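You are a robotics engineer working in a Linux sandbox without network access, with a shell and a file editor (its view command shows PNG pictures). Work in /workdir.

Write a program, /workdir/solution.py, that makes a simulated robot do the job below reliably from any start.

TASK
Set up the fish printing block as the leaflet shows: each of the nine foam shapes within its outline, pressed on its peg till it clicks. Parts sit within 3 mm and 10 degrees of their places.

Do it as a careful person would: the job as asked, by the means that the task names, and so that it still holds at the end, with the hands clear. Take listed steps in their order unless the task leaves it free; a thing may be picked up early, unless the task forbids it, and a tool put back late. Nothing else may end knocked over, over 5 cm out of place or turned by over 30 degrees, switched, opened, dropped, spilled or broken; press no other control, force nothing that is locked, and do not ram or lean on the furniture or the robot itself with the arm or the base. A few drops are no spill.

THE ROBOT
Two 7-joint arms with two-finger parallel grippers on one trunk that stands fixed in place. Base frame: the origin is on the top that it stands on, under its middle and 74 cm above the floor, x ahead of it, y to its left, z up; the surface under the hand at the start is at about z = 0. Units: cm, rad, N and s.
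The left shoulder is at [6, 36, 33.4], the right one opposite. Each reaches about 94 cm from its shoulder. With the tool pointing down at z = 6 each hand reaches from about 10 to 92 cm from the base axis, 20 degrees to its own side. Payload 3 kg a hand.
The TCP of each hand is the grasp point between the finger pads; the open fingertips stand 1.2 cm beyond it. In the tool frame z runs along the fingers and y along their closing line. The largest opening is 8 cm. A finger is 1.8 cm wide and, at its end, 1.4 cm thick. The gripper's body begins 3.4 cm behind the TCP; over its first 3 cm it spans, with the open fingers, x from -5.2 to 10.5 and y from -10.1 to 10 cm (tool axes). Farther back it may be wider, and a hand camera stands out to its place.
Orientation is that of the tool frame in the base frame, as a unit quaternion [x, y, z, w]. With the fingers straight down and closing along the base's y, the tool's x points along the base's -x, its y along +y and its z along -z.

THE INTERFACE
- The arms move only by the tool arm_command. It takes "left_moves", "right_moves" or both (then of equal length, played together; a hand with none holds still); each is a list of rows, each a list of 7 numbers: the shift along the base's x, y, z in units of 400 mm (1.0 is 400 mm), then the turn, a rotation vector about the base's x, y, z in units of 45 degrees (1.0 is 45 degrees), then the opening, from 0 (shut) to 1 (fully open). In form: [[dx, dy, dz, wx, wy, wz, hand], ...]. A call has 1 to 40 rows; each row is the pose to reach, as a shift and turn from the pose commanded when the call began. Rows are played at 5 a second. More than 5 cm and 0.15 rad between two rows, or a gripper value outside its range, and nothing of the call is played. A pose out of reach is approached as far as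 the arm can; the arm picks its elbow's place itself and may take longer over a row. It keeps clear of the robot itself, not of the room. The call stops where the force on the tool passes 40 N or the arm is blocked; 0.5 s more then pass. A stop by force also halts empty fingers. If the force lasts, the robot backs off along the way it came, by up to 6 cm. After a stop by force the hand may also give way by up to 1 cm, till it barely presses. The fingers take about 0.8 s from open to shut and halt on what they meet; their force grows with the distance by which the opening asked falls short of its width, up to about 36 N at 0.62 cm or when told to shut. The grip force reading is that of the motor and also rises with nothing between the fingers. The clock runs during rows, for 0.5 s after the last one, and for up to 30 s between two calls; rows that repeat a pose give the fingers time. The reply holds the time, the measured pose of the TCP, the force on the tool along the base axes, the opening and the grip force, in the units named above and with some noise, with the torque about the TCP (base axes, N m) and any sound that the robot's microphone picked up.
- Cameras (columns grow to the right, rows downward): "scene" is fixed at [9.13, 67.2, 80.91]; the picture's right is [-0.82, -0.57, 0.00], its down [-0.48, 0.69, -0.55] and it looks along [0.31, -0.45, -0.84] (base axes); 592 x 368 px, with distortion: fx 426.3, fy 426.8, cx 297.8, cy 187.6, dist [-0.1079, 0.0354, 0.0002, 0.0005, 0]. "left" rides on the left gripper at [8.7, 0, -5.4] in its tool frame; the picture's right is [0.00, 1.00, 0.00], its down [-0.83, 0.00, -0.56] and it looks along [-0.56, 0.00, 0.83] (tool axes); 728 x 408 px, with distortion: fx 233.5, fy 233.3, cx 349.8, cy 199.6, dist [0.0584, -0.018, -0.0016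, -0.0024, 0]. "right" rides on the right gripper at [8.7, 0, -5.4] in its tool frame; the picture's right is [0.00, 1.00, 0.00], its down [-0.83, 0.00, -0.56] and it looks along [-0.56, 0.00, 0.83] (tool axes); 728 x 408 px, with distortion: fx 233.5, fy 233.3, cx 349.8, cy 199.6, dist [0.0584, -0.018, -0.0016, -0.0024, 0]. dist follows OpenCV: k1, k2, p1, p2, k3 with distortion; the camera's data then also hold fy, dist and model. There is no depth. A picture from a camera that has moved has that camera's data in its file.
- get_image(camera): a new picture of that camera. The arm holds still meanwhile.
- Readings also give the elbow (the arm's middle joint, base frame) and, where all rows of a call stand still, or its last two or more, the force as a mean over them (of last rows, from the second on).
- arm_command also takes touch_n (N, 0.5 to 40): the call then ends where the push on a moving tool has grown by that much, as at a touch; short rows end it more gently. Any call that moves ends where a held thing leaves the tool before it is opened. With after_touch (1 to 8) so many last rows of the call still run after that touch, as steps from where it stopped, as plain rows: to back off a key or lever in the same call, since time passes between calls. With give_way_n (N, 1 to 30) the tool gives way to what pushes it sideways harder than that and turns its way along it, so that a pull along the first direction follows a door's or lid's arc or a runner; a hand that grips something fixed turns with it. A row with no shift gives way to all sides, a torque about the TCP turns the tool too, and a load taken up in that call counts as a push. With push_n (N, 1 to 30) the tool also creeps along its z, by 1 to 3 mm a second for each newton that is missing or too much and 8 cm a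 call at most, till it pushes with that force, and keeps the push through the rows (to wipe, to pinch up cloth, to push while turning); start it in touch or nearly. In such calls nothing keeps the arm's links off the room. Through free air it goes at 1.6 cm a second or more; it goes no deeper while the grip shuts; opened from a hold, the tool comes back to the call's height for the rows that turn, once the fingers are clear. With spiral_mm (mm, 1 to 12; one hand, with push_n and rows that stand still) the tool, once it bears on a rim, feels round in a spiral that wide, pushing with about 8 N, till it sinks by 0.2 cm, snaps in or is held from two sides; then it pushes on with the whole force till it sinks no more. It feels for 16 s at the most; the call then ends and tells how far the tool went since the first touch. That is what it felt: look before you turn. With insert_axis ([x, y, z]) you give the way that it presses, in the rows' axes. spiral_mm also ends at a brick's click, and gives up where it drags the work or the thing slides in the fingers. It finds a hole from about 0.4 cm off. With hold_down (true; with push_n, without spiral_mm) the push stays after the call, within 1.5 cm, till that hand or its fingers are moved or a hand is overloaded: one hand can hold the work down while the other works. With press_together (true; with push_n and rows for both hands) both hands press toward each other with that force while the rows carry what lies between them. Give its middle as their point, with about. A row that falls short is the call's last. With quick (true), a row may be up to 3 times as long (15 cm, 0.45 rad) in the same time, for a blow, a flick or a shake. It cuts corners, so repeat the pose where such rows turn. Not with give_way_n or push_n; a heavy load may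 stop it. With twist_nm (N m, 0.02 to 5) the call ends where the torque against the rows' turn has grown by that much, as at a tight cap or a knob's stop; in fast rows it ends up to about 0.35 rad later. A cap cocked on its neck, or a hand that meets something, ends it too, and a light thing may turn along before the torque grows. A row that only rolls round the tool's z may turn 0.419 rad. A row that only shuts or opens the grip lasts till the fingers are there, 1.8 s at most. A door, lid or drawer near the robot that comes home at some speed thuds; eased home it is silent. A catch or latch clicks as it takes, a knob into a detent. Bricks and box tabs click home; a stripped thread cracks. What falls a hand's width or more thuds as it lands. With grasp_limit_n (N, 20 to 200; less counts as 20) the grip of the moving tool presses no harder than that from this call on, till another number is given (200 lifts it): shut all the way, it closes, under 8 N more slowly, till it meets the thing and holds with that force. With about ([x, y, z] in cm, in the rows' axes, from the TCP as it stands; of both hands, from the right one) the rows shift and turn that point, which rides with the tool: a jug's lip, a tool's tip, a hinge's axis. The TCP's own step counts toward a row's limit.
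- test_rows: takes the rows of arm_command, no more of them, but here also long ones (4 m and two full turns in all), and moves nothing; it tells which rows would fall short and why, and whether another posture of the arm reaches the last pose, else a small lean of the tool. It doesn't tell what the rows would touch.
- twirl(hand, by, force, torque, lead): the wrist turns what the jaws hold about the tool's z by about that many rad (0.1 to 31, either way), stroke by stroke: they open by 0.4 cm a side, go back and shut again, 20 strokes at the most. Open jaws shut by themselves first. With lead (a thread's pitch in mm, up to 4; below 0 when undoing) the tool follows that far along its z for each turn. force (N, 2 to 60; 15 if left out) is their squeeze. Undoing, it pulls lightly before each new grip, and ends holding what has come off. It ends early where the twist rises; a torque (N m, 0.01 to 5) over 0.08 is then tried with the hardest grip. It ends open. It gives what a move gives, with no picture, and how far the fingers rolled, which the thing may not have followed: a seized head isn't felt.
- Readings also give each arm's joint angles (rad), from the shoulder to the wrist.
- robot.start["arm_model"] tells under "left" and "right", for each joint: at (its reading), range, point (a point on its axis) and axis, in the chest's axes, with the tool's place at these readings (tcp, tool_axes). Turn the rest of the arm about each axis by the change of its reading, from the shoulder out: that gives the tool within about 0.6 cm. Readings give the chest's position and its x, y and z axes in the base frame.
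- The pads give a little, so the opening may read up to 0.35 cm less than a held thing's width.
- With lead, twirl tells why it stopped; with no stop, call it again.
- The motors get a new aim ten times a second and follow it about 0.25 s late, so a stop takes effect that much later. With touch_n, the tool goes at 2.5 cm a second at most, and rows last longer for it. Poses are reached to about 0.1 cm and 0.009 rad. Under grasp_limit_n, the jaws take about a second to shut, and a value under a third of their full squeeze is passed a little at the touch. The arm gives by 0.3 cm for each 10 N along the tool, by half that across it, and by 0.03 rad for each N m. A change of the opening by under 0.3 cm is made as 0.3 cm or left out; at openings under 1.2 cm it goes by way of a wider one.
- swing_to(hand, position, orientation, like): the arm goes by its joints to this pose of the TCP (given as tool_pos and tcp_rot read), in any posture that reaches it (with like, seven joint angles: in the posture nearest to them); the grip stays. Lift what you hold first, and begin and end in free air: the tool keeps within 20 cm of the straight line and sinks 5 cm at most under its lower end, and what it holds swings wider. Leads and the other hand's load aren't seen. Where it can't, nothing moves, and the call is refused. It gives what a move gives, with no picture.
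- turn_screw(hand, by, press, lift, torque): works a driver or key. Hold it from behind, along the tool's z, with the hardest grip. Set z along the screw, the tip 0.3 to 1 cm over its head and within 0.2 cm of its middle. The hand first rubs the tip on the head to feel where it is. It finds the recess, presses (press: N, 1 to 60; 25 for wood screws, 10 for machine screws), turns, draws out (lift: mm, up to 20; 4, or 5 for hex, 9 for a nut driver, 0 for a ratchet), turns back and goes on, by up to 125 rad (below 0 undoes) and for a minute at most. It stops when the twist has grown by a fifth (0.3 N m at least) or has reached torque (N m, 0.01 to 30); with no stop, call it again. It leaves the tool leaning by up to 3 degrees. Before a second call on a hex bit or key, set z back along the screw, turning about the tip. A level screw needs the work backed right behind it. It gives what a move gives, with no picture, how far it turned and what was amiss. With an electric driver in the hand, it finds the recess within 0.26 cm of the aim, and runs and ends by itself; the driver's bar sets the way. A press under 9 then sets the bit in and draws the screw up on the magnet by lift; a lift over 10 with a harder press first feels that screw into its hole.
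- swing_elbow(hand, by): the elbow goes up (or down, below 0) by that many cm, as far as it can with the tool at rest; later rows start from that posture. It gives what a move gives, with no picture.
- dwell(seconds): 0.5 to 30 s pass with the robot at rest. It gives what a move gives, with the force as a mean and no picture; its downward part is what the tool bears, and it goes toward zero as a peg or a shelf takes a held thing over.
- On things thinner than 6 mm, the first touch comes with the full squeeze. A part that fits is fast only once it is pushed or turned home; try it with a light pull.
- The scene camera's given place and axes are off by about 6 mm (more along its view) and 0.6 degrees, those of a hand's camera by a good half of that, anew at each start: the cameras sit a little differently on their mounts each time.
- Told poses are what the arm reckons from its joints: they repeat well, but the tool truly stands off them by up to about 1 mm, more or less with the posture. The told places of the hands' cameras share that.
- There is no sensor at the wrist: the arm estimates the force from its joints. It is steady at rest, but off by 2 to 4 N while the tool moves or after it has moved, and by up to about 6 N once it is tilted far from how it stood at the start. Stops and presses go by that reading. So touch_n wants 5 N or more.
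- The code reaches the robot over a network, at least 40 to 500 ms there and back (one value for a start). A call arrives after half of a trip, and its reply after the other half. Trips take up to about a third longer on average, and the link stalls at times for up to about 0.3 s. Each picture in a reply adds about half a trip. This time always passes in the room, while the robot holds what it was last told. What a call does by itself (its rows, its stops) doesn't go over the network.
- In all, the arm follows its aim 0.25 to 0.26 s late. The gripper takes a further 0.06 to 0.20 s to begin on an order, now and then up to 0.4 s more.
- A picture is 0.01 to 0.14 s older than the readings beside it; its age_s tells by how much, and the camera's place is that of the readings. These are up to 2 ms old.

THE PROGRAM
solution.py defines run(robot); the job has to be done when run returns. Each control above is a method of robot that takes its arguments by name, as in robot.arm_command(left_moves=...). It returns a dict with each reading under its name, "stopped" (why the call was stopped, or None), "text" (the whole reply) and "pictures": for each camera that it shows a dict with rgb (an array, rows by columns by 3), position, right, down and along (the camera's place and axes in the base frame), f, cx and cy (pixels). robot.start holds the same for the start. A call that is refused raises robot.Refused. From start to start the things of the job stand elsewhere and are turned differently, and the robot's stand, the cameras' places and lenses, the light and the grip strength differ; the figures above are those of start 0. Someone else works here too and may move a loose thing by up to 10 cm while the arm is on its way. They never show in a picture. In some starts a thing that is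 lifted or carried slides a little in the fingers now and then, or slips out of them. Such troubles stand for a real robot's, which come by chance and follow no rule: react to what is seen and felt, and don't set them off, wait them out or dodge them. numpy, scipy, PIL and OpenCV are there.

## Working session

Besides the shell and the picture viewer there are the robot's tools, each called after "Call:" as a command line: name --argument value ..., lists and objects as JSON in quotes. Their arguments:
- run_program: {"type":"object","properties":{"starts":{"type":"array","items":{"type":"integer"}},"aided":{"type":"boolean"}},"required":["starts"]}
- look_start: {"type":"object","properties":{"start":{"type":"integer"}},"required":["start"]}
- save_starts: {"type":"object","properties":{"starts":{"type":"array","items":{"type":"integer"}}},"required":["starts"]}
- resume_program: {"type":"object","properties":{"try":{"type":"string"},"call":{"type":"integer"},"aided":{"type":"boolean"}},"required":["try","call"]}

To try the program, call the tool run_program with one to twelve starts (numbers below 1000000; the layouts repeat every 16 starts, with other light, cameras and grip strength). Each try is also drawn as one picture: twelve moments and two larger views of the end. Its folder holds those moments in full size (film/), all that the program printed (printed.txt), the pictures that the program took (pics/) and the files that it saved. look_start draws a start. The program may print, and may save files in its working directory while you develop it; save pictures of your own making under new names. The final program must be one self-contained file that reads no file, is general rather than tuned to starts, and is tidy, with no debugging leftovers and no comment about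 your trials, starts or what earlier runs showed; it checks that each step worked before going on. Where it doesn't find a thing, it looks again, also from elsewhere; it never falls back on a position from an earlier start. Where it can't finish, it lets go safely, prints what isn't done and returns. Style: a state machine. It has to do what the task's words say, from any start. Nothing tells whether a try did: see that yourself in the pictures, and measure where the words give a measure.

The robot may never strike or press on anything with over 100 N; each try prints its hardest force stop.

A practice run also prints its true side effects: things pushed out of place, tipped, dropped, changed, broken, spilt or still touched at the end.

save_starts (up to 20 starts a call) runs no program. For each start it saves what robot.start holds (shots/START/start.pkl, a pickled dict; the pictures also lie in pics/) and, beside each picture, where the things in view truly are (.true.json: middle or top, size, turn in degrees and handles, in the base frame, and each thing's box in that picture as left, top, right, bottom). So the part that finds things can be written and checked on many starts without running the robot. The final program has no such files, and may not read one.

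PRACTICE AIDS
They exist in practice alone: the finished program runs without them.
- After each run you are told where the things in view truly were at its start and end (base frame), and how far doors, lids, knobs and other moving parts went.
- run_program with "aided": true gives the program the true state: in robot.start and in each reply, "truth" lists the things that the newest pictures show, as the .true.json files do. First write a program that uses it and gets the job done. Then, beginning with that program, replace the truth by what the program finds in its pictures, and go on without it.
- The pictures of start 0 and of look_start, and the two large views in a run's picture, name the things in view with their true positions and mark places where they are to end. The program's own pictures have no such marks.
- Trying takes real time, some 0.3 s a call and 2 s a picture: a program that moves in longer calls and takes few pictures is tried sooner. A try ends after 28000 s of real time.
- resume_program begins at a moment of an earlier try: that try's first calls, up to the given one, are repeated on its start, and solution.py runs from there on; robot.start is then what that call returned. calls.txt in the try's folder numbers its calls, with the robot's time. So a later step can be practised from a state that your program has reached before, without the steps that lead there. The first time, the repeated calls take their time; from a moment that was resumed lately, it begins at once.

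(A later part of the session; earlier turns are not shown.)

```bash
cd /workdir && cat dev/p4_plan.py
```

```text
# ---------------------------------------------------------------------------------------------
# Planning
# ---------------------------------------------------------------------------------------------

STAND_BALLS = np.array([(0, 0, 3, 5.0), (4.4, 1.3, 10, 2.4), (4.4, -1.3, 10, 2.4), (0, 0, 10, 3.5), (-7, 0, 10, 4.5)]
                       + [(1.9 - 0.17 * z, 0, z, 3.0) for z in range(15, 60, 4)])
# The arms keep to this box over the table, since a wall may stand just beyond it.
FREE_SPACE = np.array([(-26.0, -69.0, -np.inf), (86.0, 69.0, 92.0)])
TIP_HEIGHT = 0.45
RELEASE_HEIGHT = 0.45
RELEASE_OPENING = 0.6
PEG_OPENING = 2.0
PICK_HOVER, PUT_HOVER = 10.0, 7.0
LEANS = (-0.35, 0.0, 0.3, 0.6, 0.9)
RAKE_LEANS, RAKE_STROKE = (0.0, 0.6, 1.0), 5.0
# A plan that costs less than the first is good enough; a stance that costs more than the second is a last resort.
EASY, CRAMPED = 4.5, 6.0
# A pad's face as a grid (x and z of the tool), with one more ring of points around it.
PAD_GRID = np.stack(np.meshgrid(np.linspace(-1.2, 1.2, 9), np.linspace(-0.9, 1.5, 9)), -1)


@dataclass(eq=False)
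class Part:
    """A foam shape where it was last seen."""
    shape: Shape
    pose: np.ndarray
    sure: bool = True

    @property
    def middle(self):
        return carry(self.pose, self.shape.middle)

    @property
    def upright(self):
        return tilt_of(self.pose) < 0.06

    def distance(self, other):
        return np.linalg.norm(self.middle[:2] - other.middle[:2])


@dataclass(eq=False)
class Grip:
    """The tool's pose in a shape's frame and the shape's width between the pads. A firm one will do for the peg."""
    tool: np.ndarray
    width: float
    cost: float
    firm: bool = True


@dataclass(eq=False)
class Stance:
    """An arm's posture for a tool pose, and the one from which it comes down to it."""
    tool: np.ndarray
    joints: np.ndarray
    above: np.ndarray
    cost: float


@dataclass(eq=False)
class Plan:
    """How to take a part, and where to put it: on its peg, or aside. Or the tool's shifts that push it to a pose."""
    arm: Arm
    part: Part
    grip: Grip
    opening: float
    pick: Stance
    put: Stance = None
    aside: bool = False
    stroke: np.ndarray = None
    outcome: np.ndarray = None


def tip_depth(lean):
    """How far the fingertips reach below the TCP."""
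    return FINGER_REACH * np.cos(lean) + FINGER_WIDTH / 2 * abs(np.sin(lean))


def pinch(shape, tool):
    """Centres a tool pose on the shape. Gives it, the width held, and how badly the pads meet the shape."""
    normals = shape.normals @ tool[:3, :3]
    slopes = np.where(np.abs(normals[:, 1]) < 1e-6, 1e-6, normals[:, 1])
    bounds = (shape.offsets - shape.normals @ tool[:3, 3] - PAD_GRID @ normals[:, ::2].T) / slopes
    highs, lows = bounds[..., slopes > 0].min(-1), bounds[..., slopes < 0].max(-1)
    widths = highs - lows
    met = np.pad(widths[1:-1, 1:-1] > 0, 1)
    if met.sum() < 10:
        return tool, 0.0, np.inf
    high, low = highs[met].max(), lows[met].min()
    skew = high - low - widths[met].max()
    slants = np.array([highs[widths > 0].max() - high, low - lows[widths > 0].min()]) / 0.3
    return tool @ flat_pose(y=(high + low) / 2), high - low, 2 * skew + 14 * slants @ slants + 2 * (1 - met.sum() / 49)


def firm_grips(shape, leans=(0.0,)):
    """The shape's own grips, for when it lies flat and the right way up."""
    grips = []
    for rank, (direction, shift) in enumerate(shape.grips):
        for flip, lean in product((0, np.pi), leans):
            position = (0, shift, TIP_HEIGHT + tip_depth(lean) - 0.45 * abs(np.sin(lean)))
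            tool = flat_pose(yaw=np.radians(direction)) @ tool_pose(position, flip - np.pi / 2, lean)
            tool, width, _ = pinch(shape, tool)
            grips.append(Grip(tool, width, 0.5 * rank + 4 * abs(lean)))
    return grips


def release_lean(shape, tool):
    """The lean at which to let go of a gripped shape so that it ends the most nearly flat and upright, with a cost."""
    def cost(lean):
        pose = tool_pose((0, 0, 0), 0, lean) @ inverse(tool)
        face = shape.resting_face(pose)
        fall = np.arccos(np.clip(-pose[2, :3] @ face, -1, 1))
        return np.interp(face[2], (-1, 0, 1), (0, 3, 20)) + 8 * fall + abs(lean)

    return min((cost(lean), lean) for lean in np.arange(LEANS[0], LEANS[-1] + 0.01, 0.05))


def makeshift_grips(part):
    """Grips for a part that lies any way up. Those cost the least that let the hand turn it upright."""
    shape, floor = part.shape, part.shape.lowest(part.pose)
    axis = part.pose[:3, 2] if abs(part.pose[2, 2]) < 0.9 else part.pose[:3, 0]
    grips = []
    for yaw, lean in product(np.arctan2(axis[1], axis[0]) + np.arange(24) * np.pi / 12, LEANS):
        turning, _ = release_lean(shape, inverse(part.pose) @ tool_pose((0, 0, 0), yaw, lean))
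        for shift, height in product((0.0, -0.8, 0.8, -1.6, 1.6), (0.3, 1.05, 1.5, 2.3)):
            spot = part.middle[:2] + shift * np.array([np.cos(yaw), np.sin(yaw)])
            tool = tool_pose((*spot, floor + height + tip_depth(lean)), yaw, lean)
            tool, width, flaw = pinch(shape, inverse(part.pose) @ tool)
            if flaw < 6 and width < FULL_OPENING - 0.8:
                grips.append(Grip(tool, width, 1 + flaw + turning + abs(lean) + 0.3 * abs(shift), firm=False))
    return grips


def tipping(part):
    """For a part that stands on its side: the arc of a spot on its top as it tips on to its socket; its pose then."""
    shape, pose = part.shape, part.pose
    x, y, z = carry(pose, shape.middle * (1, 1, 0))
    edge = flat_pose(x, y, shape.lowest(pose), np.arctan2(-pose[1, 2], -pose[0, 2]))
    _, along, heights = carry(inverse(edge) @ pose, at_height(shape.outline, 0.0)).T
    top = along[heights > heights.max() - 0.1]
    spot = (-0.65, np.clip(0, top.min(), top.max()), heights.max())
    balance = np.arctan2(THICKNESS / 2, z - edge[2, 3])
    arc = [carry(edge @ twist_pose([0, 0, 0, 0, angle, 0]), spot) for angle in np.linspace(0, balance + 0.25, 8)]
    return np.array(arc), edge @ twist_pose([0, 0, 0, 0, np.pi / 2, 0]) @ inverse(edge) @ pose


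def finger_room(tool, width, opening, obstacles):
    """How near the fingers come to any of the obstacles (polygon, top) while they open or shut."""
    lean = abs(np.arctan2(tool[2, 0], -tool[2, 2]))
    flat = flat_pose(*tool[:2, 3], yaw=np.arctan2(-tool[0, 1], tool[1, 1]) + np.pi * (tool[2, 0] > 0))
    tip = tool[2, 3] - tip_depth(lean)
    room = 3.0
    for polygon, top in obstacles:
        height = top - tip
        if height > -0.1 and polygon_distance(polygon, tool[:2, 3]) < 10:
            half = FINGER_WIDTH / 2 + 0.1 * max(height - 1.7, 0)
            ahead = half * np.cos(lean) + FINGER_REACH * np.sin(lean)
            behind = half + max(height, 1.0) * np.tan(lean)
            outer = opening / 2 + FINGER_THICKNESS + 0.72 * max(height - 1.7 * np.cos(lean), 0)
            for near, far in ((width / 2, outer), (-outer, -width / 2)):
                room = min(room, polygon_gap(footprint(flat, rectangle(-behind, ahead, near, far)), polygon))
    return room


def ball_gap(middles, radii, other_middles, other_radii):
    squares = ((middles ** 2).sum(-1)[..., None] + (other_middles ** 2).sum(-1)[..., None, :]
               - 2 * middles @ other_middles.swapaxes(-1, -2))
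    return (np.sqrt(np.maximum(squares, 0)) - radii[:, None] - other_radii).min((-1, -2))


def crowding(clearance):
    """The cost of coming that near to something."""
    return 0.2 * np.maximum(3 - clearance, 0) ** 2 + 10 * np.maximum(0.95 - clearance, 0)


def prism_of(points):
    """The outline and the top of a low thing."""
    return points[hull_of(points), :2], points[:, 2].max()


class Table:
    """What is known of the things on the table, and the ways for the arms among them."""

    def __init__(self, arms):
        self.arms = arms
        self.leaflet = None
        self.block = None
        self.loose = []
        self.covered = []
        self.random = np.random.default_rng(0)

    # What is where

    @property
    def level(self):
        return self.block[2, 3] - BOARD_HEIGHT

    def leaflet_distance(self, points):
        x, y, z = np.moveaxis(carry(inverse(self.leaflet), points), -1, 0)
        front = (LEAFLET_LEAN * z - x) / np.hypot(1, LEAFLET_LEAN)
        return np.max([front, x - LEAFLET_DEPTH, np.abs(y) - LEAFLET_WIDTH / 2, z - LEAFLET_HEIGHT], axis=0)

    def foot_prisms(self):
        """The lowest bits of the tall things: the leaflet, the stand and the arms."""
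        leaflet = grown(rectangle(0, LEAFLET_DEPTH, -LEAFLET_WIDTH / 2, LEAFLET_WIDTH / 2), 0.4)
        feet = [circle(0, 0, STAND_BALLS[0, 3])] + [FOOT + arm.chain.shoulder[:2] for arm in self.arms]
        return [(polygon, self.level + 2.2) for polygon in [footprint(self.leaflet, leaflet)] + feet]

    def loose_prisms(self, but=None):
        return [prism_of(carry(part.pose, part.shape.corners)) for part in self.loose if part is not but]

    def obstacles(self, but=None):
        """Outlines and tops of what may be in the fingers' way."""
        things = self.foot_prisms() + self.loose_prisms(but) + [(footprint(self.block, BOARD), self.block[2, 3])]
        peg = rectangle(*PEG_WIDTH * np.array([-0.5, 0.5, -0.5, 0.5]))
        for place in PLACES:
            outline, height = (place.outline, THICKNESS) if place in self.covered else (peg + place.peg, PEG_HEIGHT)
            things.append((footprint(self.block, outline), self.block[2, 3] + height))
        return things

    def patches(self, view, shape):
        """The patches in a picture that may be a loose part of this shape."""
        found = []
        seated = [self.block @ place.pose for place in self.covered if place.shape is shape]
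        for patch in patches_of(view, shape, seated):
            x, y, _ = spot = view.on_plane(patch.middle, self.level + THICKNESS / 2)
            within = WORK_AREA[0] < x < WORK_AREA[1] and WORK_AREA[2] < y < WORK_AREA[3]
            on_leaflet = self.leaflet_distance(np.linspace(view.eye, spot, 60)).min() < 0.6
            if within and not on_leaflet and patch.area > 0.8 * view.scale_at(spot) ** 2:
                found.append(patch)
        return found

    def patch_near(self, view, shape, point):
        """The patch of this shape that lies nearest to a point and within 5 cm of it, or None."""
        def distance(patch):
            return np.linalg.norm(patch.middle - view.project(point)) / view.scale_at(point)

        return min((patch for patch in self.patches(view, shape) if distance(patch) < 5), key=distance, default=None)

    def sightings(self, view, shape):
        """The loose parts of a shape that a picture shows, the best first."""
        found = []
        for patch in self.patches(view, shape):
            spot = view.on_plane(patch.middle, self.block[2, 3] + THICKNESS / 2)
            on_block = polygon_distance(footprint(self.block, BOARD), spot) < 0
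            pose = fit_lying(view, shape, patch, self.level + BOARD_HEIGHT * on_block)
            found.append((silhouette_error(view, shape, pose, patch) + (on_block or not patch.whole), pose))
        return [Part(shape, pose, error < 1) for error, pose in sorted(found, key=lambda item: item[0]) if error < 8]

    def observe(self, view):
        """Brings the loose parts up to date with a picture."""
        loose = []
        for shape in SHAPES:
            count = sum(place.shape is shape and place not in self.covered for place in PLACES)
            seen = self.sightings(view, shape) if count else []
            known = sorted((part for part in self.loose if part.shape is shape),
                           key=lambda part: -min((part.distance(other) for other in seen), default=0))
            kept = []
            for part in sorted(seen + known, key=lambda part: not part.sure):
                if all(part.distance(other) > 2.4 for other in kept):
                    kept.append(part)
            loose += kept[:count]
        self.loose = loose

    # Where an arm can be

    def clearance(self, arm, joints, travelling=False, other_parked=False):
        """How far an arm keeps from the robot and the room, in a posture or an array of them."""
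        balls = arm.chain.balls(joints)
        other = next(other for other in self.arms if other is not arm)
        fixed = np.vstack([other.chain.balls(other.rest if other_parked else other.joints), STAND_BALLS[:, :3]])
        sizes = RADII if travelling else np.r_[RADII[:-1], FINGERTIPS_RADIUS]
        moving, radii = balls[..., LOWER_ARM, :], sizes[LOWER_ARM]
        bottoms = moving[..., 2] - radii
        hand, upper_arm = balls[..., WRIST_AND_HAND, :], balls[..., UPPER_ARM, :]
        feet = at_height([arm.chain.shoulder[:2], other.chain.shoulder[:2]], GUARD_HEIGHT)
        gaps = [0.6 * ball_gap(moving, radii, fixed, np.r_[RADII, STAND_BALLS[:, 3]]),
                ball_gap(hand, sizes[WRIST_AND_HAND], upper_arm, sizes[UPPER_ARM]),
                ball_gap(balls[..., GUARDED, :], sizes[GUARDED], feet, GUARD_RADIUS),
                (np.minimum(moving - FREE_SPACE[0], FREE_SPACE[1] - moving).min(-1) - radii).min(-1)]
        if self.leaflet is None:
            gaps.append(bottoms.min(-1) - LEAFLET_HEIGHT)
        else:
            gaps.append((self.leaflet_distance(moving) - radii).min(-1) - 1.0)
        if travelling:
            gaps.append(bottoms.min(-1) - BOARD_HEIGHT - THICKNESS - 1.0)
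        elif self.block is not None:
            heights = bottoms - self.level - 0.3
            for polygon, top in self.loose_prisms() + [(footprint(self.block, BOARD), self.block[2, 3] + THICKNESS)]:
                beside = polygon_distance(polygon, moving) - radii - 0.5
                heights = np.minimum(heights, np.maximum(bottoms - top, beside))
            gaps.append(5 * heights[..., :GUARDED.start].min(-1))
        return np.min(gaps, axis=0)

    def stance(self, arm, tool, rise=0.0):
        """The best posture for a tool pose that the arm can also leave straight upward, or None."""
        postures = arm.chain.postures(tool)
        if len(postures) == 0 or arm.balks_at(tool):
            return None
        clearances = self.clearance(arm, postures, other_parked=True)
        postures, clearances = postures[clearances > 0.3], clearances[clearances > 0.3]
        costs = arm.chain.awkwardness(postures) + crowding(clearances)
        best = None
        for index in np.argsort(costs)[:8]:
            if best and best.cost < costs[index] + 0.5:
                break
            joints = postures[index]
            above = arm.chain.follow(joints, raised(tool, rise))
            if above is not None and arm.chain.leeway(above) > 0.9:
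                clearance = self.clearance(arm, np.linspace(joints, above, 4), other_parked=True).min()
                cost = arm.chain.awkwardness(joints) + crowding(clearance)
                if clearance > 0.3 and (best is None or cost < best.cost):
                    best = Stance(tool, joints, above, cost)
        return best

    def route(self, arm, goal, roundabout=False):
        """Postures between which the arm can swing freely to the goal, or None."""
        start = arm.joints
        at_start, at_goal = self.clearance(arm, np.array([start, goal]), travelling=True) - 0.3

        def free(first, last):
            way = np.linspace(*np.broadcast_arrays(first, last), 20)
            need = np.minimum(at_start + 3 * np.abs(way - start)[..., :6].max(-1),
                              at_goal + 3 * np.abs(way - goal)[..., :6].max(-1))
            return (self.clearance(arm, way, travelling=True) >= np.minimum(need, 3.0)).all(0)

        if not roundabout and free(start, goal):
            return [goal]
        for spread in (0.15, 0.3, 0.5, 0.8, 0.8)[roundabout:]:
            shares = self.random.uniform(0.1, 0.9, (120, 1))
            vias = start + shares * (goal - start) + self.random.normal(0, spread, (120, 7))
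            vias = vias[(arm.chain.leeway(vias) > 1) & (self.clearance(arm, vias, travelling=True) > 3)]
            vias = vias[free(start, vias) & free(vias, goal)] if len(vias) else vias
            if len(vias):
                lengths = np.linalg.norm(vias - start, axis=1) + np.linalg.norm(vias - goal, axis=1)
                return [vias[lengths.argmin()], goal]
        return None

    # How a part can be taken and put

    def opening_for(self, part, grip, tool):
        """The opening that leaves the fingers the most room on both sides, and that room."""
        obstacles = self.obstacles(but=part)
        openings = np.minimum(grip.width + np.array([2.4, 1.6, 1.1, 0.7]), FULL_OPENING)
        rooms = [min((opening - grip.width) / 2, finger_room(tool, grip.width, opening, obstacles))
                 for opening in openings]
        return openings[np.argmax(rooms)], max(rooms)

    def picks(self, arm, part, grip):
        """The ways to take a part with a grip: (cost, opening, stance)."""
        for turn in part.shape.turns if grip.firm else [0.0]:
            tool = part.pose @ flat_pose(yaw=turn) @ grip.tool
            opening, room = self.opening_for(part, grip, tool)
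            stance = self.stance(arm, tool, PICK_HOVER) if room > 0.15 else None
            if stance:
                yield stance.cost + grip.cost + 3 * max(0.8 - room, 0), opening, stance

    def puts(self, arm, place, grip):
        """The ways to set a part on its peg with a grip: (cost, stance)."""
        neighbours = [(footprint(self.block, other.outline), self.block[2, 3] + THICKNESS)
                      for other in PLACES if other in self.covered + PLACES[:PLACES.index(place)]]
        for turn in place.shape.turns:
            tool = self.block @ place.pose @ flat_pose(z=RELEASE_HEIGHT, yaw=turn) @ grip.tool
            room = finger_room(tool, grip.width, grip.width + RELEASE_OPENING, neighbours)
            stance = self.stance(arm, tool, PUT_HOVER) if room > 0.1 else None
            if stance:
                yield stance.cost + 2 * max(0.8 - room, 0), stance

    def direct_plan(self, part, place):
        """The cost of the best plan that brings a part straight to its peg, and that plan."""
        best = (np.inf, None)
        for arm, grip in product(self.arms, firm_grips(part.shape)):
            puts = list(self.puts(arm, place, grip))
            picks = self.picks(arm, part, grip) if puts else ()
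            for (pick_cost, opening, pick), (put_cost, put) in product(picks, puts):
                cost = pick_cost + put_cost + 0.15 * np.linalg.norm(pick.joints - put.joints)
                cost += 0.3 * np.linalg.norm(arm.pose[:3, 3] - pick.tool[:3, 3]) / 50
                if cost < best[0]:
                    best = (cost, Plan(arm, part, grip, opening, pick, put))
        return best

    def toppling_plan(self, part):
        """The cost of the best plan that tips over a part standing on its side, by shut fingers on its top, and it."""
        best = (np.inf, None)
        if abs(part.pose[2, 2]) > 0.1 or abs(part.shape.lowest(part.pose) - self.level) > 0.3:
            return best
        arc, fallen = tipping(part)
        ahead, obstacles = -part.pose[:3, 2] * (1, 1, 0), self.obstacles(but=part)
        landing = min(polygon_gap(footprint(fallen, part.shape.outline), polygon) for polygon, _ in obstacles)
        for arm, (quarter, half) in product(self.arms, enumerate(2 * (FINGER_WIDTH / 2, FINGER_THICKNESS))):
            yaw = np.arctan2(ahead[1], ahead[0]) + quarter * np.pi / 2
            tool, last = (tool_pose(spot + half * ahead + (0, 0, FINGER_REACH), yaw) for spot in arc[[0, -1]])
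            roomy = landing > 0.8 and finger_room(raised(last, -0.4), 0.0, 0.0, obstacles) > 0.2
            stance = self.stance(arm, tool, PICK_HOVER) if roomy else None
            if stance and stance.cost + half < best[0]:
                grip = Grip(inverse(part.pose) @ tool, 0.0, 0.0, firm=False)
                stroke = arc - arc[0] - (0, 0, 0.36)
                best = (stance.cost + half, Plan(arm, part, grip, 0.0, stance, stroke=stroke, outcome=fallen))
        return best

    def rakes(self, part):
        """The free strokes by which one open finger draws a part into the open: (cost, tool pose, stroke)."""
        outline, _ = prism_of(carry(part.pose, part.shape.corners))
        obstacles = self.obstacles(but=part)
        for yaw, side in product(np.arange(24) * np.pi / 12, (1, -1)):
            behind, along = flat_pose(yaw=yaw)[:3, :2].T * [[1], [side]]
            gaps = [min(polygon_gap(outline + length * along[:2], polygon) for polygon, _ in obstacles)
                    for length in np.linspace(0, RAKE_STROKE, 6)]
            if min(gaps) < min(gaps[0], 0.5) - 0.1 or gaps[-1] < gaps[0] + 0.5:
                continue
            offset = FULL_OPENING / 2 - 0.35 + ((outline - part.middle[:2]) @ along[:2]).min()
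            for lean, shift in product(RAKE_LEANS, (0.0, 0.4, 0.8, 1.2, 1.6)):
                x, y, _ = part.middle + offset * along + shift * behind
                tool = tool_pose((x, y, self.level + 0.3 + tip_depth(lean)), yaw, lean)
                halfway = flat_pose(*RAKE_STROKE / 2 * along) @ tool
                if finger_room(halfway, FULL_OPENING - RAKE_STROKE, FULL_OPENING + RAKE_STROKE, obstacles) > 0.15:
                    yield 4 * shift ** 2 + lean - min(gaps[-1], 4.0), tool, RAKE_STROKE * along

    def raking_plan(self, part):
        """A plan for a part that lies on the table where no grip can get at it, or None."""
        best = (np.inf, None)
        rakes = self.rakes(part) if abs(part.shape.lowest(part.pose) - self.level) < 0.3 else ()
        for (cost, tool, stroke), arm in product(sorted(rakes, key=lambda rake: rake[0]), self.arms):
            first = self.stance(arm, tool, PICK_HOVER) if cost < best[0] else None
            end = arm.chain.follow(first.joints, flat_pose(*stroke) @ tool) if first else None
            if end is not None and self.clearance(arm, end, other_parked=True) > 0.3 and cost + first.cost / 3 < best[0]:
                grip = Grip(inverse(part.pose) @ tool, 0.0, 0.0, firm=False)
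                plan = Plan(arm, part, grip, FULL_OPENING, first, stroke=np.linspace(0, stroke, 11)[1:],
                            outcome=flat_pose(*stroke) @ part.pose)
                best = (cost + first.cost / 3, plan)
        return best[1]

    def takings(self, part, count):
        """The best ways to take a part so as to move it aside: (cost, arm, grip, opening, stance)."""
        grips = makeshift_grips(part) + (firm_grips(part.shape, LEANS[:-1]) if part.upright else [])
        options = []
        for grip in sorted(grips, key=lambda grip: grip.cost):
            if len(options) == count and grip.cost + 1 > options[-1][0]:
                break
            options += [(cost, arm, grip, opening, pick) for arm in self.arms
                        for cost, opening, pick in self.picks(arm, part, grip)]
            options = sorted(options, key=lambda option: option[0])[:count]
        return options

    def free_spots(self, part, near):
        """Bare places within both arms' reach, the best first."""
        spots = np.array(list(product(np.arange(20.0, 54, 3), np.arange(-36.0, 37, 3))))
        room = np.min([polygon_distance(polygon, spots) for polygon, _ in self.obstacles(but=part)]
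                      + [self.leaflet_distance(at_height(spots, 0.0)) - 4], axis=0)
        reach = np.array([np.linalg.norm(spots - arm.chain.shoulder[:2], axis=1) for arm in self.arms])
        costs = (4 * np.maximum(8.5 - room, 0) + 2 * np.maximum(np.abs(reach - 54) - 19, 0).sum(0)
                 + 0.2 * np.linalg.norm(spots - near[:2], axis=1))
        return [spots[index] for index in np.argsort(costs) if room[index] > 5.0]

    def onward_cost(self, part, pose, place):
        """The cost of going on with a part that is let go in that pose."""
        before, part.pose = part.pose, part.shape.settled(pose, self.level)
        if part.upright:
            cost = self.direct_plan(part, place)[0] if place else 0.0
        else:
            cost = self.toppling_plan(part)[0]
        part.pose = before
        return min(cost, 20.0)

    def put_aside(self, arm, part, grip, joints, place=None):
        """A stance to lay a part on the bare table (or None), after the cost of going on from there."""
        _, lean = release_lean(part.shape, grip.tool)
        depth = max(-part.shape.lowest(tool_pose((0, 0, 0), 0, lean) @ inverse(grip.tool)), tip_depth(lean) + 0.1)
        best = (np.inf, None)
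        for spot in self.free_spots(part, arm.chain.forward(joints)[0][:3, 3])[:40:4]:
            tools = [tool_pose((*spot, self.level + depth), yaw, lean) for yaw in np.arange(8) * np.pi / 4]
            tools = [tool for tool in tools if self.opening_for(part, grip, tool)[1] > 0.35]
            stances = filter(None, (self.stance(arm, tool, PICK_HOVER) for tool in tools))
            for stance in sorted(stances, key=lambda s: s.cost + 0.3 * np.linalg.norm(s.joints - joints))[:3]:
                cost = self.onward_cost(part, stance.tool @ inverse(grip.tool), place)
                if cost < best[0]:
                    best = (cost, stance)
                if cost < EASY:
                    return best
        return best

    def aside_plan(self, part, place=None):
        """The cost of the best plan that moves a part to a better spot, and that plan."""
        for cost, arm, grip, opening, pick in self.takings(part, 4):
            onward, put = self.put_aside(arm, part, grip, pick.joints, place)
            if put:
                return cost + onward + 1.5, Plan(arm, part, grip, opening, pick, put, aside=True)
        return np.inf, None

    def plan_for(self, parts, place):
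        """The next plan that serves to bring one of these parts to the place, or None."""
        plans = [self.direct_plan(part, place) if part.upright else self.toppling_plan(part) for part in parts]
        if min(cost for cost, _ in plans) > EASY:
            plans += [self.aside_plan(part, place) for part in parts]
        _, plan = min(plans, key=lambda item: item[0])
        for part in parts:
            plan = plan or self.raking_plan(part)
        for neighbour in self.loose:
            if plan is None and neighbour not in parts and min(map(neighbour.distance, parts)) < 8:
                plan = self.aside_plan(neighbour)[1]
        return plan

    # How the block can be brought within reach

    def reaches(self, places):
        """Whether the arms can get at each of these pegs without being cramped."""
        return all(any(cost < CRAMPED for arm, grip in product(self.arms, firm_grips(place.shape))
                       for cost, _ in self.puts(arm, place, grip)) for place in places)

    def helpful_shifts(self, places):
        """Shifts of the block over bare table that bring these pegs within reach, the shortest first."""
        rim, trial = footprint(self.block, BOARD), copy(self)
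        for shift in np.vstack([circle(0, 0, length, 12) for length in (3.0, 4.5, 6.5, 9.0)]):
            trial.block = flat_pose(*shift) @ self.block
            bare = all(polygon_gap(rim + share * shift, polygon) >= min(polygon_gap(rim, polygon), 1.0)
                       for (polygon, _), share in product(self.foot_prisms() + self.loose_prisms(), (0.3, 0.6, 1.0)))
            if bare and trial.reaches(places):
                yield shift

    def pulling_plan(self, places):
        """An arm, its stance on a free peg, and the shift that brings these pegs within reach; or None."""
        for shift in self.helpful_shifts(places):
            best = (np.inf, None)
            for arm, place, quarter in product(self.arms, places, range(4)):
                peg = carry(self.block, (*place.peg, FINGER_REACH + 0.2))
                tool = tool_pose(peg, yaw_of(self.block) + quarter * np.pi / 2)
                roomy = finger_room(tool, PEG_WIDTH + 0.6, PEG_OPENING, self.obstacles()) > 0.2
                first, last = (self.stance(arm, pose, PUT_HOVER) if roomy else None
                               for pose in (tool, flat_pose(*shift) @ tool))
                if first and last and arm.chain.follow(first.joints, last.tool) is not None:
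                    ahead, beside, _ = carry(flat_pose(yaw=-np.arctan2(*shift[::-1])), peg - self.block[:3, 3])
                    cost = first.cost + last.cost + abs(beside) - 0.2 * ahead
                    if cost < best[0]:
                        best = (cost, (arm, first, shift))
            if best[1]:
                return best[1]
        return None
```

```bash
cd /workdir && cat dev/p5_job.py
```

```text
# ---------------------------------------------------------------------------------------------
# The job
# ---------------------------------------------------------------------------------------------

# How far a fit may shift (x, y, z) and turn (about x, y, z) a pose.
LYING = (1.0, 1.0, 0, 0, 0, 0.2)
FREE = (0.3, 0.3, 0.3, 0.1, 0.1, 0.1)
BLOCK_DRIFT = (0.5, 0.5, 0.05, 0.001, 0.001, 0.02)
BLOCK_UNKNOWN = (1.0, 1.0, 1.0, 0.01, 0.01, 0.05)

# Views of a thing: distance, yaw and tilt in degrees. Views of the table: spot (y is outward), distance, tilt.
CALIBRATION_VIEWS = [(21, 0, 34), (17, -60, 10), (17, 60, 10), (16, 0, 0)]
EXAMINING_VIEWS = [(22, 0, 34), (21, -80, 0), (21, 80, 0), (21, 180, 0), (21, 0, 0), (24, -130, 10), (24, 130, 10)]
INSPECTION_VIEWS = [(24, 0, 34), (24, 60, 34), (24, -60, 34)]
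SURVEY_VIEWS = [((48, 14), 50, 0), ((28, 18), 48, 34)]
FURTHER_VIEWS = [((45, 35), 45, 15), ((25, 0), 42, 34), ((52, 0), 45, 10), ((30, 45), 42, 34), ((62, 38), 40, 20)]

CARRY_HEIGHT = BOARD_HEIGHT + THICKNESS + 1.3
SWING_HEIGHT = 11.5
NUDGES = [(0, 0), (0, 0), *circle(0, 0, 0.11, 6)[[0, 3, 1, 4, 2, 5]]]
PRESS_FORCE = 30.0
MOST_EFFORT = 40


class Job:
    """A state machine: each state is a method that returns the next state."""

    def __init__(self, robot):
        self.link = Link(robot)
        self.arms = [Arm(self.link, side) for side in ("left", "right")]
        self.table = Table(self.arms)
        self.views = {arm: [] for arm in self.arms}
        self.to_do = list(PLACES)
        self.pressed = []
        self.effort = 0
        self.inspections = 0
        self.plan = None
        self.pull = None
        self.held = None
        self.goal = None
        self.nudges = []

    def run(self):
        state = self.clear_hands
        while state:
            self.state_name = state.__name__  # DEV
            self.note(state.__name__)  # DEV
            try:
                state = state()
            except Exception as setback:
                if not isinstance(setback, Setback): import traceback; print("Setback BUG", traceback.format_exc())  # DEV
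                self.note(f"Setback in {state.__name__}: {setback}")
                self.effort += 1
                state = self.recover if self.effort < MOST_EFFORT + 10 and state != self.finish else None
        missing = [place.shape.name for place in PLACES if place not in self.table.covered]
        self.note("Not done: " + ", ".join(missing) if missing else "All nine shapes are pressed home.")

    def note(self, text):
        print(f"{self.link.readings['t']:6.1f} s  {text}")

    @property
    def place(self):
        return self.to_do[0]

    @property
    def held_part(self):
        return Part(self.plan.part.shape, self.arm.pose @ self.held, sure=False)

    # Moving about

    @staticmethod
    def checked(reply):
        if reply["stopped"]:
            raise Setback(reply["stopped"])
        return reply

    def reach(self, tool, **options):
        """Moves in a straight line, and makes sure that the tool arrives."""
        reply = self.checked(self.arm.move(tool, **options))
        if not self.arm.is_at(tool):
            if "out of reach" in reply["text"]:
                self.arm.unreached.append(tool)
            raise Setback("the arm fell short")

    def swing(self, end):
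        """Swings to a posture in short legs. Gives whether the robot took the last one."""
        legs = int(np.max(np.abs(end - self.arm.joints) / (1.2, 1.0, 1.2, 1.0, 1.2, 1.2, 2.5))) + 1
        for joints in np.linspace(self.arm.joints, end, legs + 1)[1:]:
            try:
                taken = self.checked(self.arm.swing(joints))
            except Refusal:
                taken = None
        return taken is not None

    def travel(self, goal):
        for roundabout in (False, True, True):
            route = self.table.route(self.arm, goal, roundabout)
            if route and all(self.swing(end) for end in route):
                return
        raise Setback("no free way")

    def travel_over(self, stance, move):
        """Goes above a stance, and keeps in mind if it cannot."""
        try:
            move(stance.above)
        except Setback:
            if self.held is None or self.arm.opening > 1.0:
                self.arm.unreached.append(stance.tool)
            raise

    def level_way(self, goal, height):
        """Poses for a level carry at that height to under a posture's pose, or None if the way is not free."""
        arm = self.arm
        way = np.linspace(arm.joints, goal, 121)
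        poses = arm.chain.forward(way)[0]
        poses[:, :2, 3] += np.linspace(arm.pose[:2, 3] - poses[0, :2, 3], np.zeros(2), len(way))
        poses[:, 2, 3] = height
        postures = [arm.chain.follow(joints, pose) for joints, pose in zip(way[::6], poses[::6])]
        if any(joints is None for joints in postures) or np.ptp(poses[:, 2, :3], axis=0).max() > 0.25:
            return None
        clearances = self.table.clearance(arm, np.array(postures))
        if clearances.min() < min(2.0, clearances[0] - 0.3, clearances[-1] - 0.3):
            return None
        steps = [max(np.linalg.norm(b[:3, 3] - a[:3, 3]) / 3.0, np.linalg.norm(turn_of(inverse(a) @ b)) / 0.1)
                 for a, b in zip(poses, poses[1:])]
        return poses[np.r_[np.searchsorted(np.cumsum(steps), np.arange(1, sum(steps))) + 1, len(way) - 1]]

    def lift(self):
        """Raises the held part just clear of all that is on the table."""
        part = self.held_part
        tops = [top + 1.0 for _, top in self.table.loose_prisms()]
        self.checked(self.arm.rise(max([self.table.level + CARRY_HEIGHT] + tops) - part.shape.lowest(part.pose)))

    def glide(self, goal):
        """Carries a part low and level to under a posture's pose where the way allows it; else swings there."""
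        arm = self.arm
        rows = self.level_way(goal, arm.pose[2, 3])
        if rows is not None:
            for stretch in np.array_split(rows, len(rows) // 22 + 1):
                self.checked(arm.play([arm.twist_to(pose) for pose in stretch]))
                if not arm.is_at(stretch[-1], 1.0, 0.05):
                    break
            at_ease = arm.chain.awkwardness(arm.joints) < arm.chain.awkwardness(goal) + 1.5
            if arm.is_at(rows[-1]) and at_ease and self.table.clearance(arm, arm.joints) > 1.0:
                return
        self.note("no glide" if rows is None else "glide fell short")  # DEV
        self.checked(arm.rise(SWING_HEIGHT - arm.pose[2, 3]))
        self.travel(goal)

    def park(self):
        if np.abs(self.arm.joints - self.arm.rest).max() > 0.3:
            self.travel(self.arm.rest)

    def use(self, arm):
        if arm is not self.arm:
            self.park()
            self.arm = arm
        if self.table.block is not None:
            self.table.block[2, 3] = arm.level + BOARD_HEIGHT

    def arms_for(self, point):
        """The arms that may go to look at a point, the better one first."""
        if self.held is not None:
            return [self.arm]
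        return sorted(self.arms, key=lambda arm: abs(np.linalg.norm(point[:2] - arm.chain.shoulder[:2]) - 48)
                      - 15 * (arm is self.arm))

    # Looking

    def look_at(self, point, distance, yaw=0, tilt=34):
        """A picture of a point from about the given side, or None if the arm cannot look there."""
        away = unit(np.r_[point[:2] - self.arm.chain.shoulder[:2], 0])
        for shift, turn in ((0, 0), (0, 25), (0, -25), (4, 0), (-4, 0), (4, 30), (4, -30), (8, 0), (-8, 0), (14, 0)):
            tool = viewing_pose(point + shift * away, distance, np.radians(yaw + turn), np.radians(tilt))
            stance = self.table.stance(self.arm, tool)
            if stance and stance.cost < 2.5 and self.table.route(self.arm, stance.joints):
                self.travel_over(stance, self.travel)
                return self.arm.look()
        return None

    def overview(self, spot, distance, tilt):
        return self.look_at(np.array([spot[0], spot[1] * self.arm.outward, 0.0]), distance, tilt=tilt)

    def track_block(self, view):
        """Measures the block's pose anew. Gives whether it shows near where it was."""
        marks = BlockMarks(self.table.covered)
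        pose = marks.track(view, self.table.block, BLOCK_DRIFT)
        if pose is None:
            pose = marks.track(view, marks.search(view, self.table.block, 1.5)[1], BLOCK_DRIFT)
        if pose is not None:
            self.note(f"block moved {(inverse(self.table.block) @ pose)[:3, 3].round(2)}")  # DEV
            self.table.block = flat_pose(*pose[:3, 3], yaw_of(pose))
        return pose is not None

    def lock_on_block(self, view, rough):
        """The block's pose from a rough one that may be a half turn off, or None."""
        marks = BlockMarks(self.table.covered)
        for height in (0, -0.7, 0.7, -1.4, 1.4, -2.1, 2.1)[:1 if self.arm.calibrated else None]:
            _, pose = max((marks.search(view, rough @ flat_pose(z=height, yaw=turn), 2.0) for turn in (0, np.pi)),
                          key=lambda result: result[0])
            pose = marks.track(view, pose, BLOCK_DRIFT if self.arm.calibrated else BLOCK_UNKNOWN)
            if pose is not None:
                return pose
        return None

    def measure_held(self, view):
        """Measures how the part sits in the hand. Gives whether it shows there."""
        part = self.held_part
        share, pose = best_fit([view], part.shape, [raised(part.pose, -slide) for slide in (0, 0.3, 0.6)], FREE)
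        self.note(f"held: share {share:.2f} {(inverse(part.pose) @ pose)[:3, 3].round(2)} {np.degrees(turn_of(inverse(part.pose) @ pose)).round(1)}")  # DEV
        if share > 0.3:
            self.held = inverse(self.arm.pose) @ pose
        return share > 0.3

    def sits_well(self):
        return poses_agree(self.plan.part.shape.turned_like(self.held, inverse(self.plan.grip.tool)),
                           inverse(self.plan.grip.tool), 0.9, 0.2)

    def is_on_peg(self, part):
        off = part.shape.turned_like(inverse(self.table.block @ self.place.pose) @ part.pose, np.eye(4))
        centred = np.linalg.norm(off[:2, 3]) < 0.35 and np.linalg.norm(turn_of(off)) < 0.2
        return centred and off[2, 3] < PEG_HEIGHT - 0.15

    def part_at_place(self):
        seated = Part(self.place.shape, self.table.block @ self.place.pose)
        return min((part for part in self.table.loose if part.shape is seated.shape), key=seated.distance)

    # States: getting ready

    def clear_hands(self):
        for arm in self.arms:
            arm.move(raised(flat_pose(-3) @ arm.pose, max(LEAFLET_HEIGHT + 11 - arm.pose[2, 3], 0)))
        return self.survey

    def survey(self):
        for viewpoints in [SURVEY_VIEWS] + [[viewpoint] for viewpoint in FURTHER_VIEWS]:
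            for arm in self.arms[::-1]:
                self.use(arm)
                self.views[arm] += filter(None, (self.overview(*viewpoint) for viewpoint in viewpoints))
            views = [view for arm in self.arms[::-1] for view in self.views[arm]]
            self.table.leaflet = find_leaflet([view for view in views if view.pose[0, 2] > 0.3])
            block = next((pose for pose in map(find_block, views[::-1]) if pose is not None), None)
            if self.table.leaflet is not None and block is not None:
                self.table.block = block
                for arm in self.arms:
                    arm.table_tint = np.mean([view.table_tint for view in self.views[arm]], axis=0)
                return self.calibrate
        self.note("The block or the leaflet was not found.")
        return self.finish

    def calibrate(self):
        """Fits a hand camera's mount to pictures of the block from several sides."""
        arm = next((arm for arm in [self.arm] + self.arms if not arm.calibrated), None)
        if arm is None:
            return self.choose
        self.use(arm)
        views, poses = [], []
        for count, viewpoint in enumerate(CALIBRATION_VIEWS, 1):
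            view = self.look_at(self.table.block[:3, 3], *viewpoint)
            pose = self.lock_on_block(view, self.table.block) if view else None
            if pose is not None:
                views.append(view)
                poses.append(pose)
            if len(views) < count - 1:
                raise Setback("the block does not show where it was")
        mount, block, misfit = calibrate(views, poses, BlockMarks(), arm.mount)
        self.note(f"mount {(inverse(arm.mount) @ mount)[:3, 3].round(2)} level {block[2, 3] - BOARD_HEIGHT:.2f} misfit {misfit:.2f} views {len(views)}")  # DEV
        if misfit > 0.7:
            raise Setback("the pictures of the block do not agree")
        arm.mount, arm.level, arm.calibrated, self.table.block = mount, block[2, 3] - BOARD_HEIGHT, True, block
        for view in self.views[arm] + views:
            view.pose = view.tool @ mount
            self.table.observe(view)
        return self.calibrate

    def locate(self):
        """Finds the block anew, from far and then from near."""
        last = self.table.block[:3, 3]
        for arm in self.arms_for(last):
            self.use(arm)
            for shift, distance in (((0, 0), 38), ((0, 12), 46), ((0, -12), 46), ((8, 0), 50)):
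                far = self.look_at(last + (*shift, 0), distance)
                rough = find_block(far) if far else None
                near = self.look_at(rough[:3, 3], *CALIBRATION_VIEWS[0]) if rough is not None else None
                pose = self.lock_on_block(near, raised(rough, arm.level)) if near else None
                if pose is None:
                    continue
                self.note(f"block found {(inverse(self.table.block) @ pose)[:3, 3].round(2)}")  # DEV
                self.table.block = flat_pose(*pose[:2, 3], arm.level + BOARD_HEIGHT, yaw_of(pose))
                if self.held is not None:
                    return self.lay_aside
                for view in (far, near) if arm.calibrated else ():
                    self.table.observe(view)
                return self.calibrate
        raise Setback("the block is nowhere to be seen")

    def pull_block(self):
        """Slides the block a little by a free peg, so that the hands can get at all of them."""
        arm, stance, shift = self.pull
        self.use(arm)
        self.travel_over(stance, self.travel)
        in_block = inverse(self.table.block) @ stance.tool
        if not self.track_block(arm.look()):
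            raise Setback("the block is no longer where it was")
        tool = self.table.block @ in_block
        arm.asked_opening = PEG_OPENING
        self.reach(raised(tool, 2.5), step=1.0)
        self.reach(tool, step=0.5, touch_n=10)
        arm.set_opening(0.0)
        stopped = abs(arm.opening - PEG_WIDTH) > 0.3 or arm.move(flat_pose(*shift) @ tool, step=0.3)["stopped"]
        arm.set_opening(PEG_OPENING)
        if stopped:
            raise Setback("the block has not come along")
< truncated lines 317-328 >
...      if self.effort > MOST_EFFORT:
            return self.finish
        parts = [part for part in self.table.loose if part.shape is self.place.shape]
        if not parts:
            return self.search
        if not all(part.sure for part in parts):
            return self.examine
        if any(map(self.is_on_peg, parts)):
            return self.return_to_peg
        self.pull = None if self.table.reaches(self.to_do) else self.table.pulling_plan(self.to_do)
        if self.pull:
            self.note(f"The block is pulled by {self.pull[2].round(1)} at {self.pull[1].tool[:2, 3].round(1)}")  # DEV
            return self.pull_block
        astray = [part for part in parts if not part.upright or part.pose[2, 3] > self.table.level + 0.4]
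        self.plan = self.table.plan_for(astray or parts, self.place)
        if self.plan is None:
            for part in parts:
                part.sure = False
            raise Setback(f"no way to take the {self.place.shape.name}")
        self.note(f"{self.plan.part.shape.name}: {self.plan.arm.side} aside {self.plan.aside} at {self.plan.part.pose[:3, 3].round(1)} grip {self.plan.grip.cost:.1f} leans {np.arctan2(-self.plan.pick.tool[2, 0], -self.plan.pick.tool[2, 2]):.2f} {np.arctan2(-self.plan.put.tool[2, 0], -self.plan.put.tool[2, 2]) if self.plan.put else 9:.2f}")  # DEV
        return self.approach

    def search(self):
        for viewpoints in (SURVEY_VIEWS[::-1], FURTHER_VIEWS):
            for arm in sorted(self.arms, key=lambda arm: arm is not self.arm):
                self.use(arm)
                for view in filter(None, (self.overview(*viewpoint) for viewpoint in viewpoints)):
                    self.table.observe(view)
                    if any(part.shape is self.place.shape for part in self.table.loose):
                        return self.choose
        self.effort += MOST_EFFORT // 3
        raise Setback(f"the {self.place.shape.name} is nowhere to be seen")

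    def examine(self):
        """Looks at a part from several sides to learn how it lies."""
        shape = self.place.shape
        part = next(part for part in self.table.loose if part.shape is shape and not part.sure)
        views, patches = [], []
        for arm, viewpoint in product(self.arms_for(part.middle), EXAMINING_VIEWS):
            if len(views) < 4 - (arm is not self.arm):
                self.use(arm)
                view = self.look_at(part.middle, *viewpoint)
                patch = self.table.patch_near(view, shape, part.middle) if view else None
                if patch:
                    views.append(view)
                    patches.append(patch)
        self.table.loose.remove(part)
        if len(views) < 2:
            raise Setback(f"the {shape.name} is no longer where it was")
        share, pose = fit_tumbled(views, shape, patches)
        self.note(f"examined: views {len(views)} share {share:.2f} at {carry(pose, shape.middle).round(2)} tilt {np.degrees(tilt_of(pose)):.0f} low {shape.lowest(pose):.2f}")  # DEV
        if share < 0.3:
            raise Setback(f"it does not show how the {shape.name} lies")
        resting = shape.settled(pose, self.table.level)
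        self.table.loose.append(Part(shape, resting if poses_agree(pose, resting, 0.3, 0.07) else pose))
        return self.choose

    def approach(self):
        """Goes above the part and measures once more where it lies."""
        plan, table, shape = self.plan, self.table, self.plan.part.shape
        self.use(plan.arm)
        self.travel_over(plan.pick, self.travel)
        if self.arm.opening < FULL_OPENING - 0.3:
            self.arm.set_opening(FULL_OPENING)
        view = self.arm.look()
        table.loose.remove(plan.part)
        table.observe(view)
        part = min((part for part in table.loose if part.shape is shape), key=plan.part.distance, default=None)
        if part is None or part.distance(plan.part) > 3.0:
            self.note(f"The {shape.name} is no longer where it was.")
            return self.choose
        if plan.part.upright and abs(plan.part.pose[2, 3] - table.level) < 0.4:
            starts = [flat_pose(*pose[:2, 3], table.level, yaw_of(pose)) for pose in (part.pose, plan.part.pose)]
            share, pose = best_fit([view], shape, starts, LYING)
            part.sure = share > 0.55
        else:
            share, pose = fit_edges([view], shape, plan.part.pose, FREE)
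            part.sure = share > 0.3 and poses_agree(pose, plan.part.pose, 0.8, 0.25)
            pose = plan.part.pose
        part.sure &= socket_doubt(view, shape, pose) < 0.6
        self.note(f"lying: sure {part.sure} share {share:.2f} socket {socket_doubt(view, shape, pose):.2f}")  # DEV
        if not part.sure:
            return self.choose
        part.pose = shape.turned_like(pose, plan.pick.tool @ inverse(plan.grip.tool))
        tool = part.pose @ plan.grip.tool
        if plan.put is None:
            plan.part = part
            return self.push if poses_agree(tool, plan.pick.tool, 0.2, 0.1) else self.choose
        plan.opening, room = table.opening_for(part, plan.grip, tool)
        joints = self.arm.chain.follow(plan.pick.joints, tool)
        reachable = joints is not None and table.clearance(self.arm, joints) >= 0
        if not poses_agree(tool, plan.pick.tool, 2.0, 0.3) or room < 0.1 or not reachable:
            return self.choose
        plan.part, plan.pick.tool = part, tool
        return self.grasp

    def descend(self):
        """Brings the fingers down beside the part."""
        plan = self.plan
        top = carry(plan.part.pose, plan.part.shape.corners)[:, 2].max()
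        self.arm.asked_opening = plan.opening
        self.reach(raised(plan.pick.tool, max(top + 3.0 - plan.pick.tool[2, 3], 3.0)), step=1.5)
        plan.part.sure = False
        self.reach(plan.pick.tool, step=0.8, touch_n=10)

    def push(self):
        """Topples or rakes the part, and looks where it has gone."""
        arm, plan = self.arm, self.plan
        self.descend()
        self.checked(arm.play([np.r_[shift, 0, 0, 0] for shift in plan.stroke]))
        plan.part.pose = plan.outcome
        self.checked(arm.rise(PICK_HOVER))
        arm.set_opening(FULL_OPENING)
        self.table.observe(arm.look())
        return self.choose

    def grasp(self):
        arm, plan = self.arm, self.plan
        self.descend()
        arm.set_opening(0.0)
        if not (plan.grip.width - 0.5 if plan.grip.firm else 1.2) < arm.opening < plan.grip.width + 0.5:
            raise Setback(f"the fingers shut to {arm.opening:.1f} cm, not {plan.grip.width:.1f}")
        self.held = inverse(arm.pose) @ plan.part.pose
        self.table.loose.remove(plan.part)
        self.nudges = list(NUDGES)
        return self.carry

    def carry(self):
        self.lift()
        self.travel_over(self.plan.put, self.glide)
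        return self.set_down if self.plan.aside else self.align

    def set_down(self):
        arm, tool = self.arm, self.plan.put.tool
        for _ in range(3):
            if arm.pose[2, 3] > tool[2, 3] + 0.8 and arm.opening > 1.0:
                arm.move(tool, step=0.5, touch_n=7)
        return self.let_go

    def let_go(self):
        part = self.held_part
        self.arm.set_opening(min(self.arm.opening + 1.0, FULL_OPENING))
        self.held = None
        part.pose = part.shape.settled(part.pose, self.table.level)
        part.sure = part.upright
        self.table.loose.append(part)
        self.checked(self.arm.rise(PICK_HOVER))
        return self.choose

    # States: fitting a part

    def tool_over_peg(self, height):
        return raised(self.goal, height) @ inverse(self.held)

    def align(self):
        """Brings the socket over the peg, by pictures that show both the part and the block."""
        arm = self.arm
        for _ in range(4):
            view = arm.look()
            if not self.measure_held(view) or not self.sits_well():
                raise Setback("the part has slid too far in the fingers")
            if not self.track_block(view):
                self.note("The block is no longer where it was.")
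                self.checked(arm.rise(SWING_HEIGHT - arm.pose[2, 3]))
                return self.locate
            self.goal = self.place.shape.turned_like(self.table.block @ self.place.pose, self.held_part.pose)
            tool = self.tool_over_peg(THICKNESS + 0.5)
            if arm.is_at(raised(tool, 0.5), 0.7, 0.04):
                return self.lower
            self.reach(raised(tool, 0.5))
        raise Setback("the part does not come to rest over its peg")

    def lower(self):
        arm = self.arm
        nudge = flat_pose(*arm.pose[:2, :2] @ self.nudges.pop(0))
        self.reach(nudge @ self.tool_over_peg(THICKNESS + 0.5))
        self.reach(nudge @ self.tool_over_peg(PEG_HEIGHT + 0.4), step=0.5)
        stopped = arm.move(nudge @ self.tool_over_peg(RELEASE_HEIGHT), step=0.15)["stopped"]
        gap = self.held_part.pose[2, 3] - self.goal[2, 3]
        self.note(f"lowered {(inverse(self.goal) @ self.held_part.pose)[:3, 3].round(2)} push {arm.push:.1f}")  # DEV
        if stopped or gap > PEG_HEIGHT - 0.08:
            if not self.nudges:
                raise Setback("the part does not go on its peg")
            self.checked(arm.rise(THICKNESS + 1.3 - gap))
            return self.align
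        arm.set_opening(arm.opening + RELEASE_OPENING)
        self.table.loose.append(self.held_part)
        self.held = None
        self.reach(raised(arm.pose, 2.0), step=1.0)
        arm.asked_opening = FULL_OPENING
        self.reach(raised(arm.pose, 4.0))
        return self.check_seat

    def return_to_peg(self):
        """Goes above a part that already sits on its peg."""
        options = [(cost, arm, put) for arm, grip in product(self.arms, firm_grips(self.place.shape))
                   for cost, put in self.table.puts(arm, self.place, grip)]
        if not options:
            raise Setback("no way to the peg")
        _, arm, put = min(options, key=lambda option: option[0] + (option[1] is not self.arm))
        self.use(arm)
        self.travel_over(put, self.travel)
        arm.set_opening(FULL_OPENING)
        self.part_at_place().sure = False
        if not self.track_block(arm.look()):
            raise Setback("the block is no longer where it was")
        return self.press

    def check_seat(self):
        view, place = self.arm.look(), self.place
        if not self.track_block(view):
            raise Setback("the block is no longer where it was")
        self.note(f"seat: {shows_at(view, place.shape, raised(self.table.block @ place.pose, 0.1)):.2f}")  # DEV
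        if shows_at(view, place.shape, raised(self.table.block @ place.pose, 0.1)) < 0.75:
            raise Setback("the part is not on its peg")
        return self.press

    def press(self):
        """Presses on the part's top with shut fingers, step by step, till it clicks."""
        arm = self.arm
        seat = self.table.block @ self.place.pose
        top = tool_pose(carry(seat, (0, 0, THICKNESS + FINGER_REACH)), yaw_of(arm.pose @ DOWN))
        arm.asked_opening = 0.0
        self.reach(raised(top, 2.0), step=0.7)
        heard = [arm.move(top, step=0.3, touch_n=10).get("heard")]
        if arm.pose[2, 3] - top[2, 3] > PEG_HEIGHT - 0.08:
            raise Setback("the part stands on top of its peg")
        for _ in range(14):
            stopped = self.link.readings["stopped"] and len(heard) > 1
            if any(heard) or stopped or arm.push > PRESS_FORCE or arm.pose[2, 3] < top[2, 3] - 0.5:
                break
            heard.append(arm.play([np.array([0, 0, -0.16, 0, 0, 0])]).get("heard"))
        height = arm.pose[2, 3] - top[2, 3]
        self.note(f"pressed: {heard[-1]} push {arm.push:.1f} height {height:.2f}")  # DEV
        arm.move(raised(arm.pose, 1.5), step=0.5)
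        arm.asked_opening = FULL_OPENING
        arm.rise(top[2, 3] + PUT_HOVER - arm.pose[2, 3])
        pressed_before = self.place in self.pressed
        self.pressed.append(self.place)
        if not -0.5 < height < 0.3 or not (any(heard) or pressed_before):
            raise Setback("the part has not clicked home")
        self.table.loose.remove(self.part_at_place())
        self.table.covered.append(self.to_do.pop(0))
        self.effort = 0
        return self.choose

    # States: setbacks and the end

    def recover(self):
        """Gets the hand out into the open, with the part if it still has it."""
        arm = self.arm
        if self.held is not None and arm.opening > 1.0:
            return self.lay_aside
        if arm.asked_opening == 0 and arm.opening > 1.0:
            arm.set_opening(min(arm.opening + RELEASE_OPENING, FULL_OPENING))
        self.held = None
        arm.rise(max(SWING_HEIGHT + 3 - arm.pose[2, 3], 1.0))
        arm.set_opening(FULL_OPENING)
        if self.effort >= MOST_EFFORT:
            return self.finish
        if arm.calibrated:
            self.table.observe(arm.look())
        return self.survey if self.table.block is None else self.locate

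    def lay_aside(self):
        """Takes the held part to the bare table; failing that, lowers it where it is."""
        arm, plan = self.arm, self.plan
        self.effort += 1
        if self.effort <= MOST_EFFORT + 2:
            grip = Grip(inverse(self.held), arm.opening, 0.0)
            _, put = self.table.put_aside(arm, plan.part, grip, arm.joints, self.place)
            if put:
                plan.put, plan.aside = put, True
                return self.carry
        arm.move(raised(arm.pose, self.table.level - plan.part.shape.lowest(self.held_part.pose)), step=0.5, touch_n=7)
        return self.let_go

    def inspect(self):
        """Looks over the block, from more sides if a finger may hide a shape. What is amiss is done again."""
        self.inspections += 1
        amiss, views = list(self.table.covered), []
        for viewpoint in INSPECTION_VIEWS:
            view = self.look_at(self.table.block[:3, 3], *viewpoint) if amiss else None
            if view and self.track_block(view):
                views.append(view)
                self.note(" ".join(f"{shows_at(view, place.shape, self.table.block @ place.pose):.2f}" for place in PLACES))  # DEV
                amiss = [place for place in amiss if shows_at(view, place.shape, self.table.block @ place.pose) < 0.7]
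        if not views:
            if self.inspections > 3:
                self.note("The last look over the block has failed.")
                return self.finish
            raise Setback("the block is no longer where it was")
        for place in amiss:
            self.note(f"The {place.shape.name} does not show in its outline.")
            self.table.covered.remove(place)
        if not amiss or self.inspections > 2:
            return self.finish
        self.to_do = amiss
        self.table.observe(views[-1])
        return self.choose

    def finish(self):
        self.park()


def run(robot):
    Job(robot).run()
```

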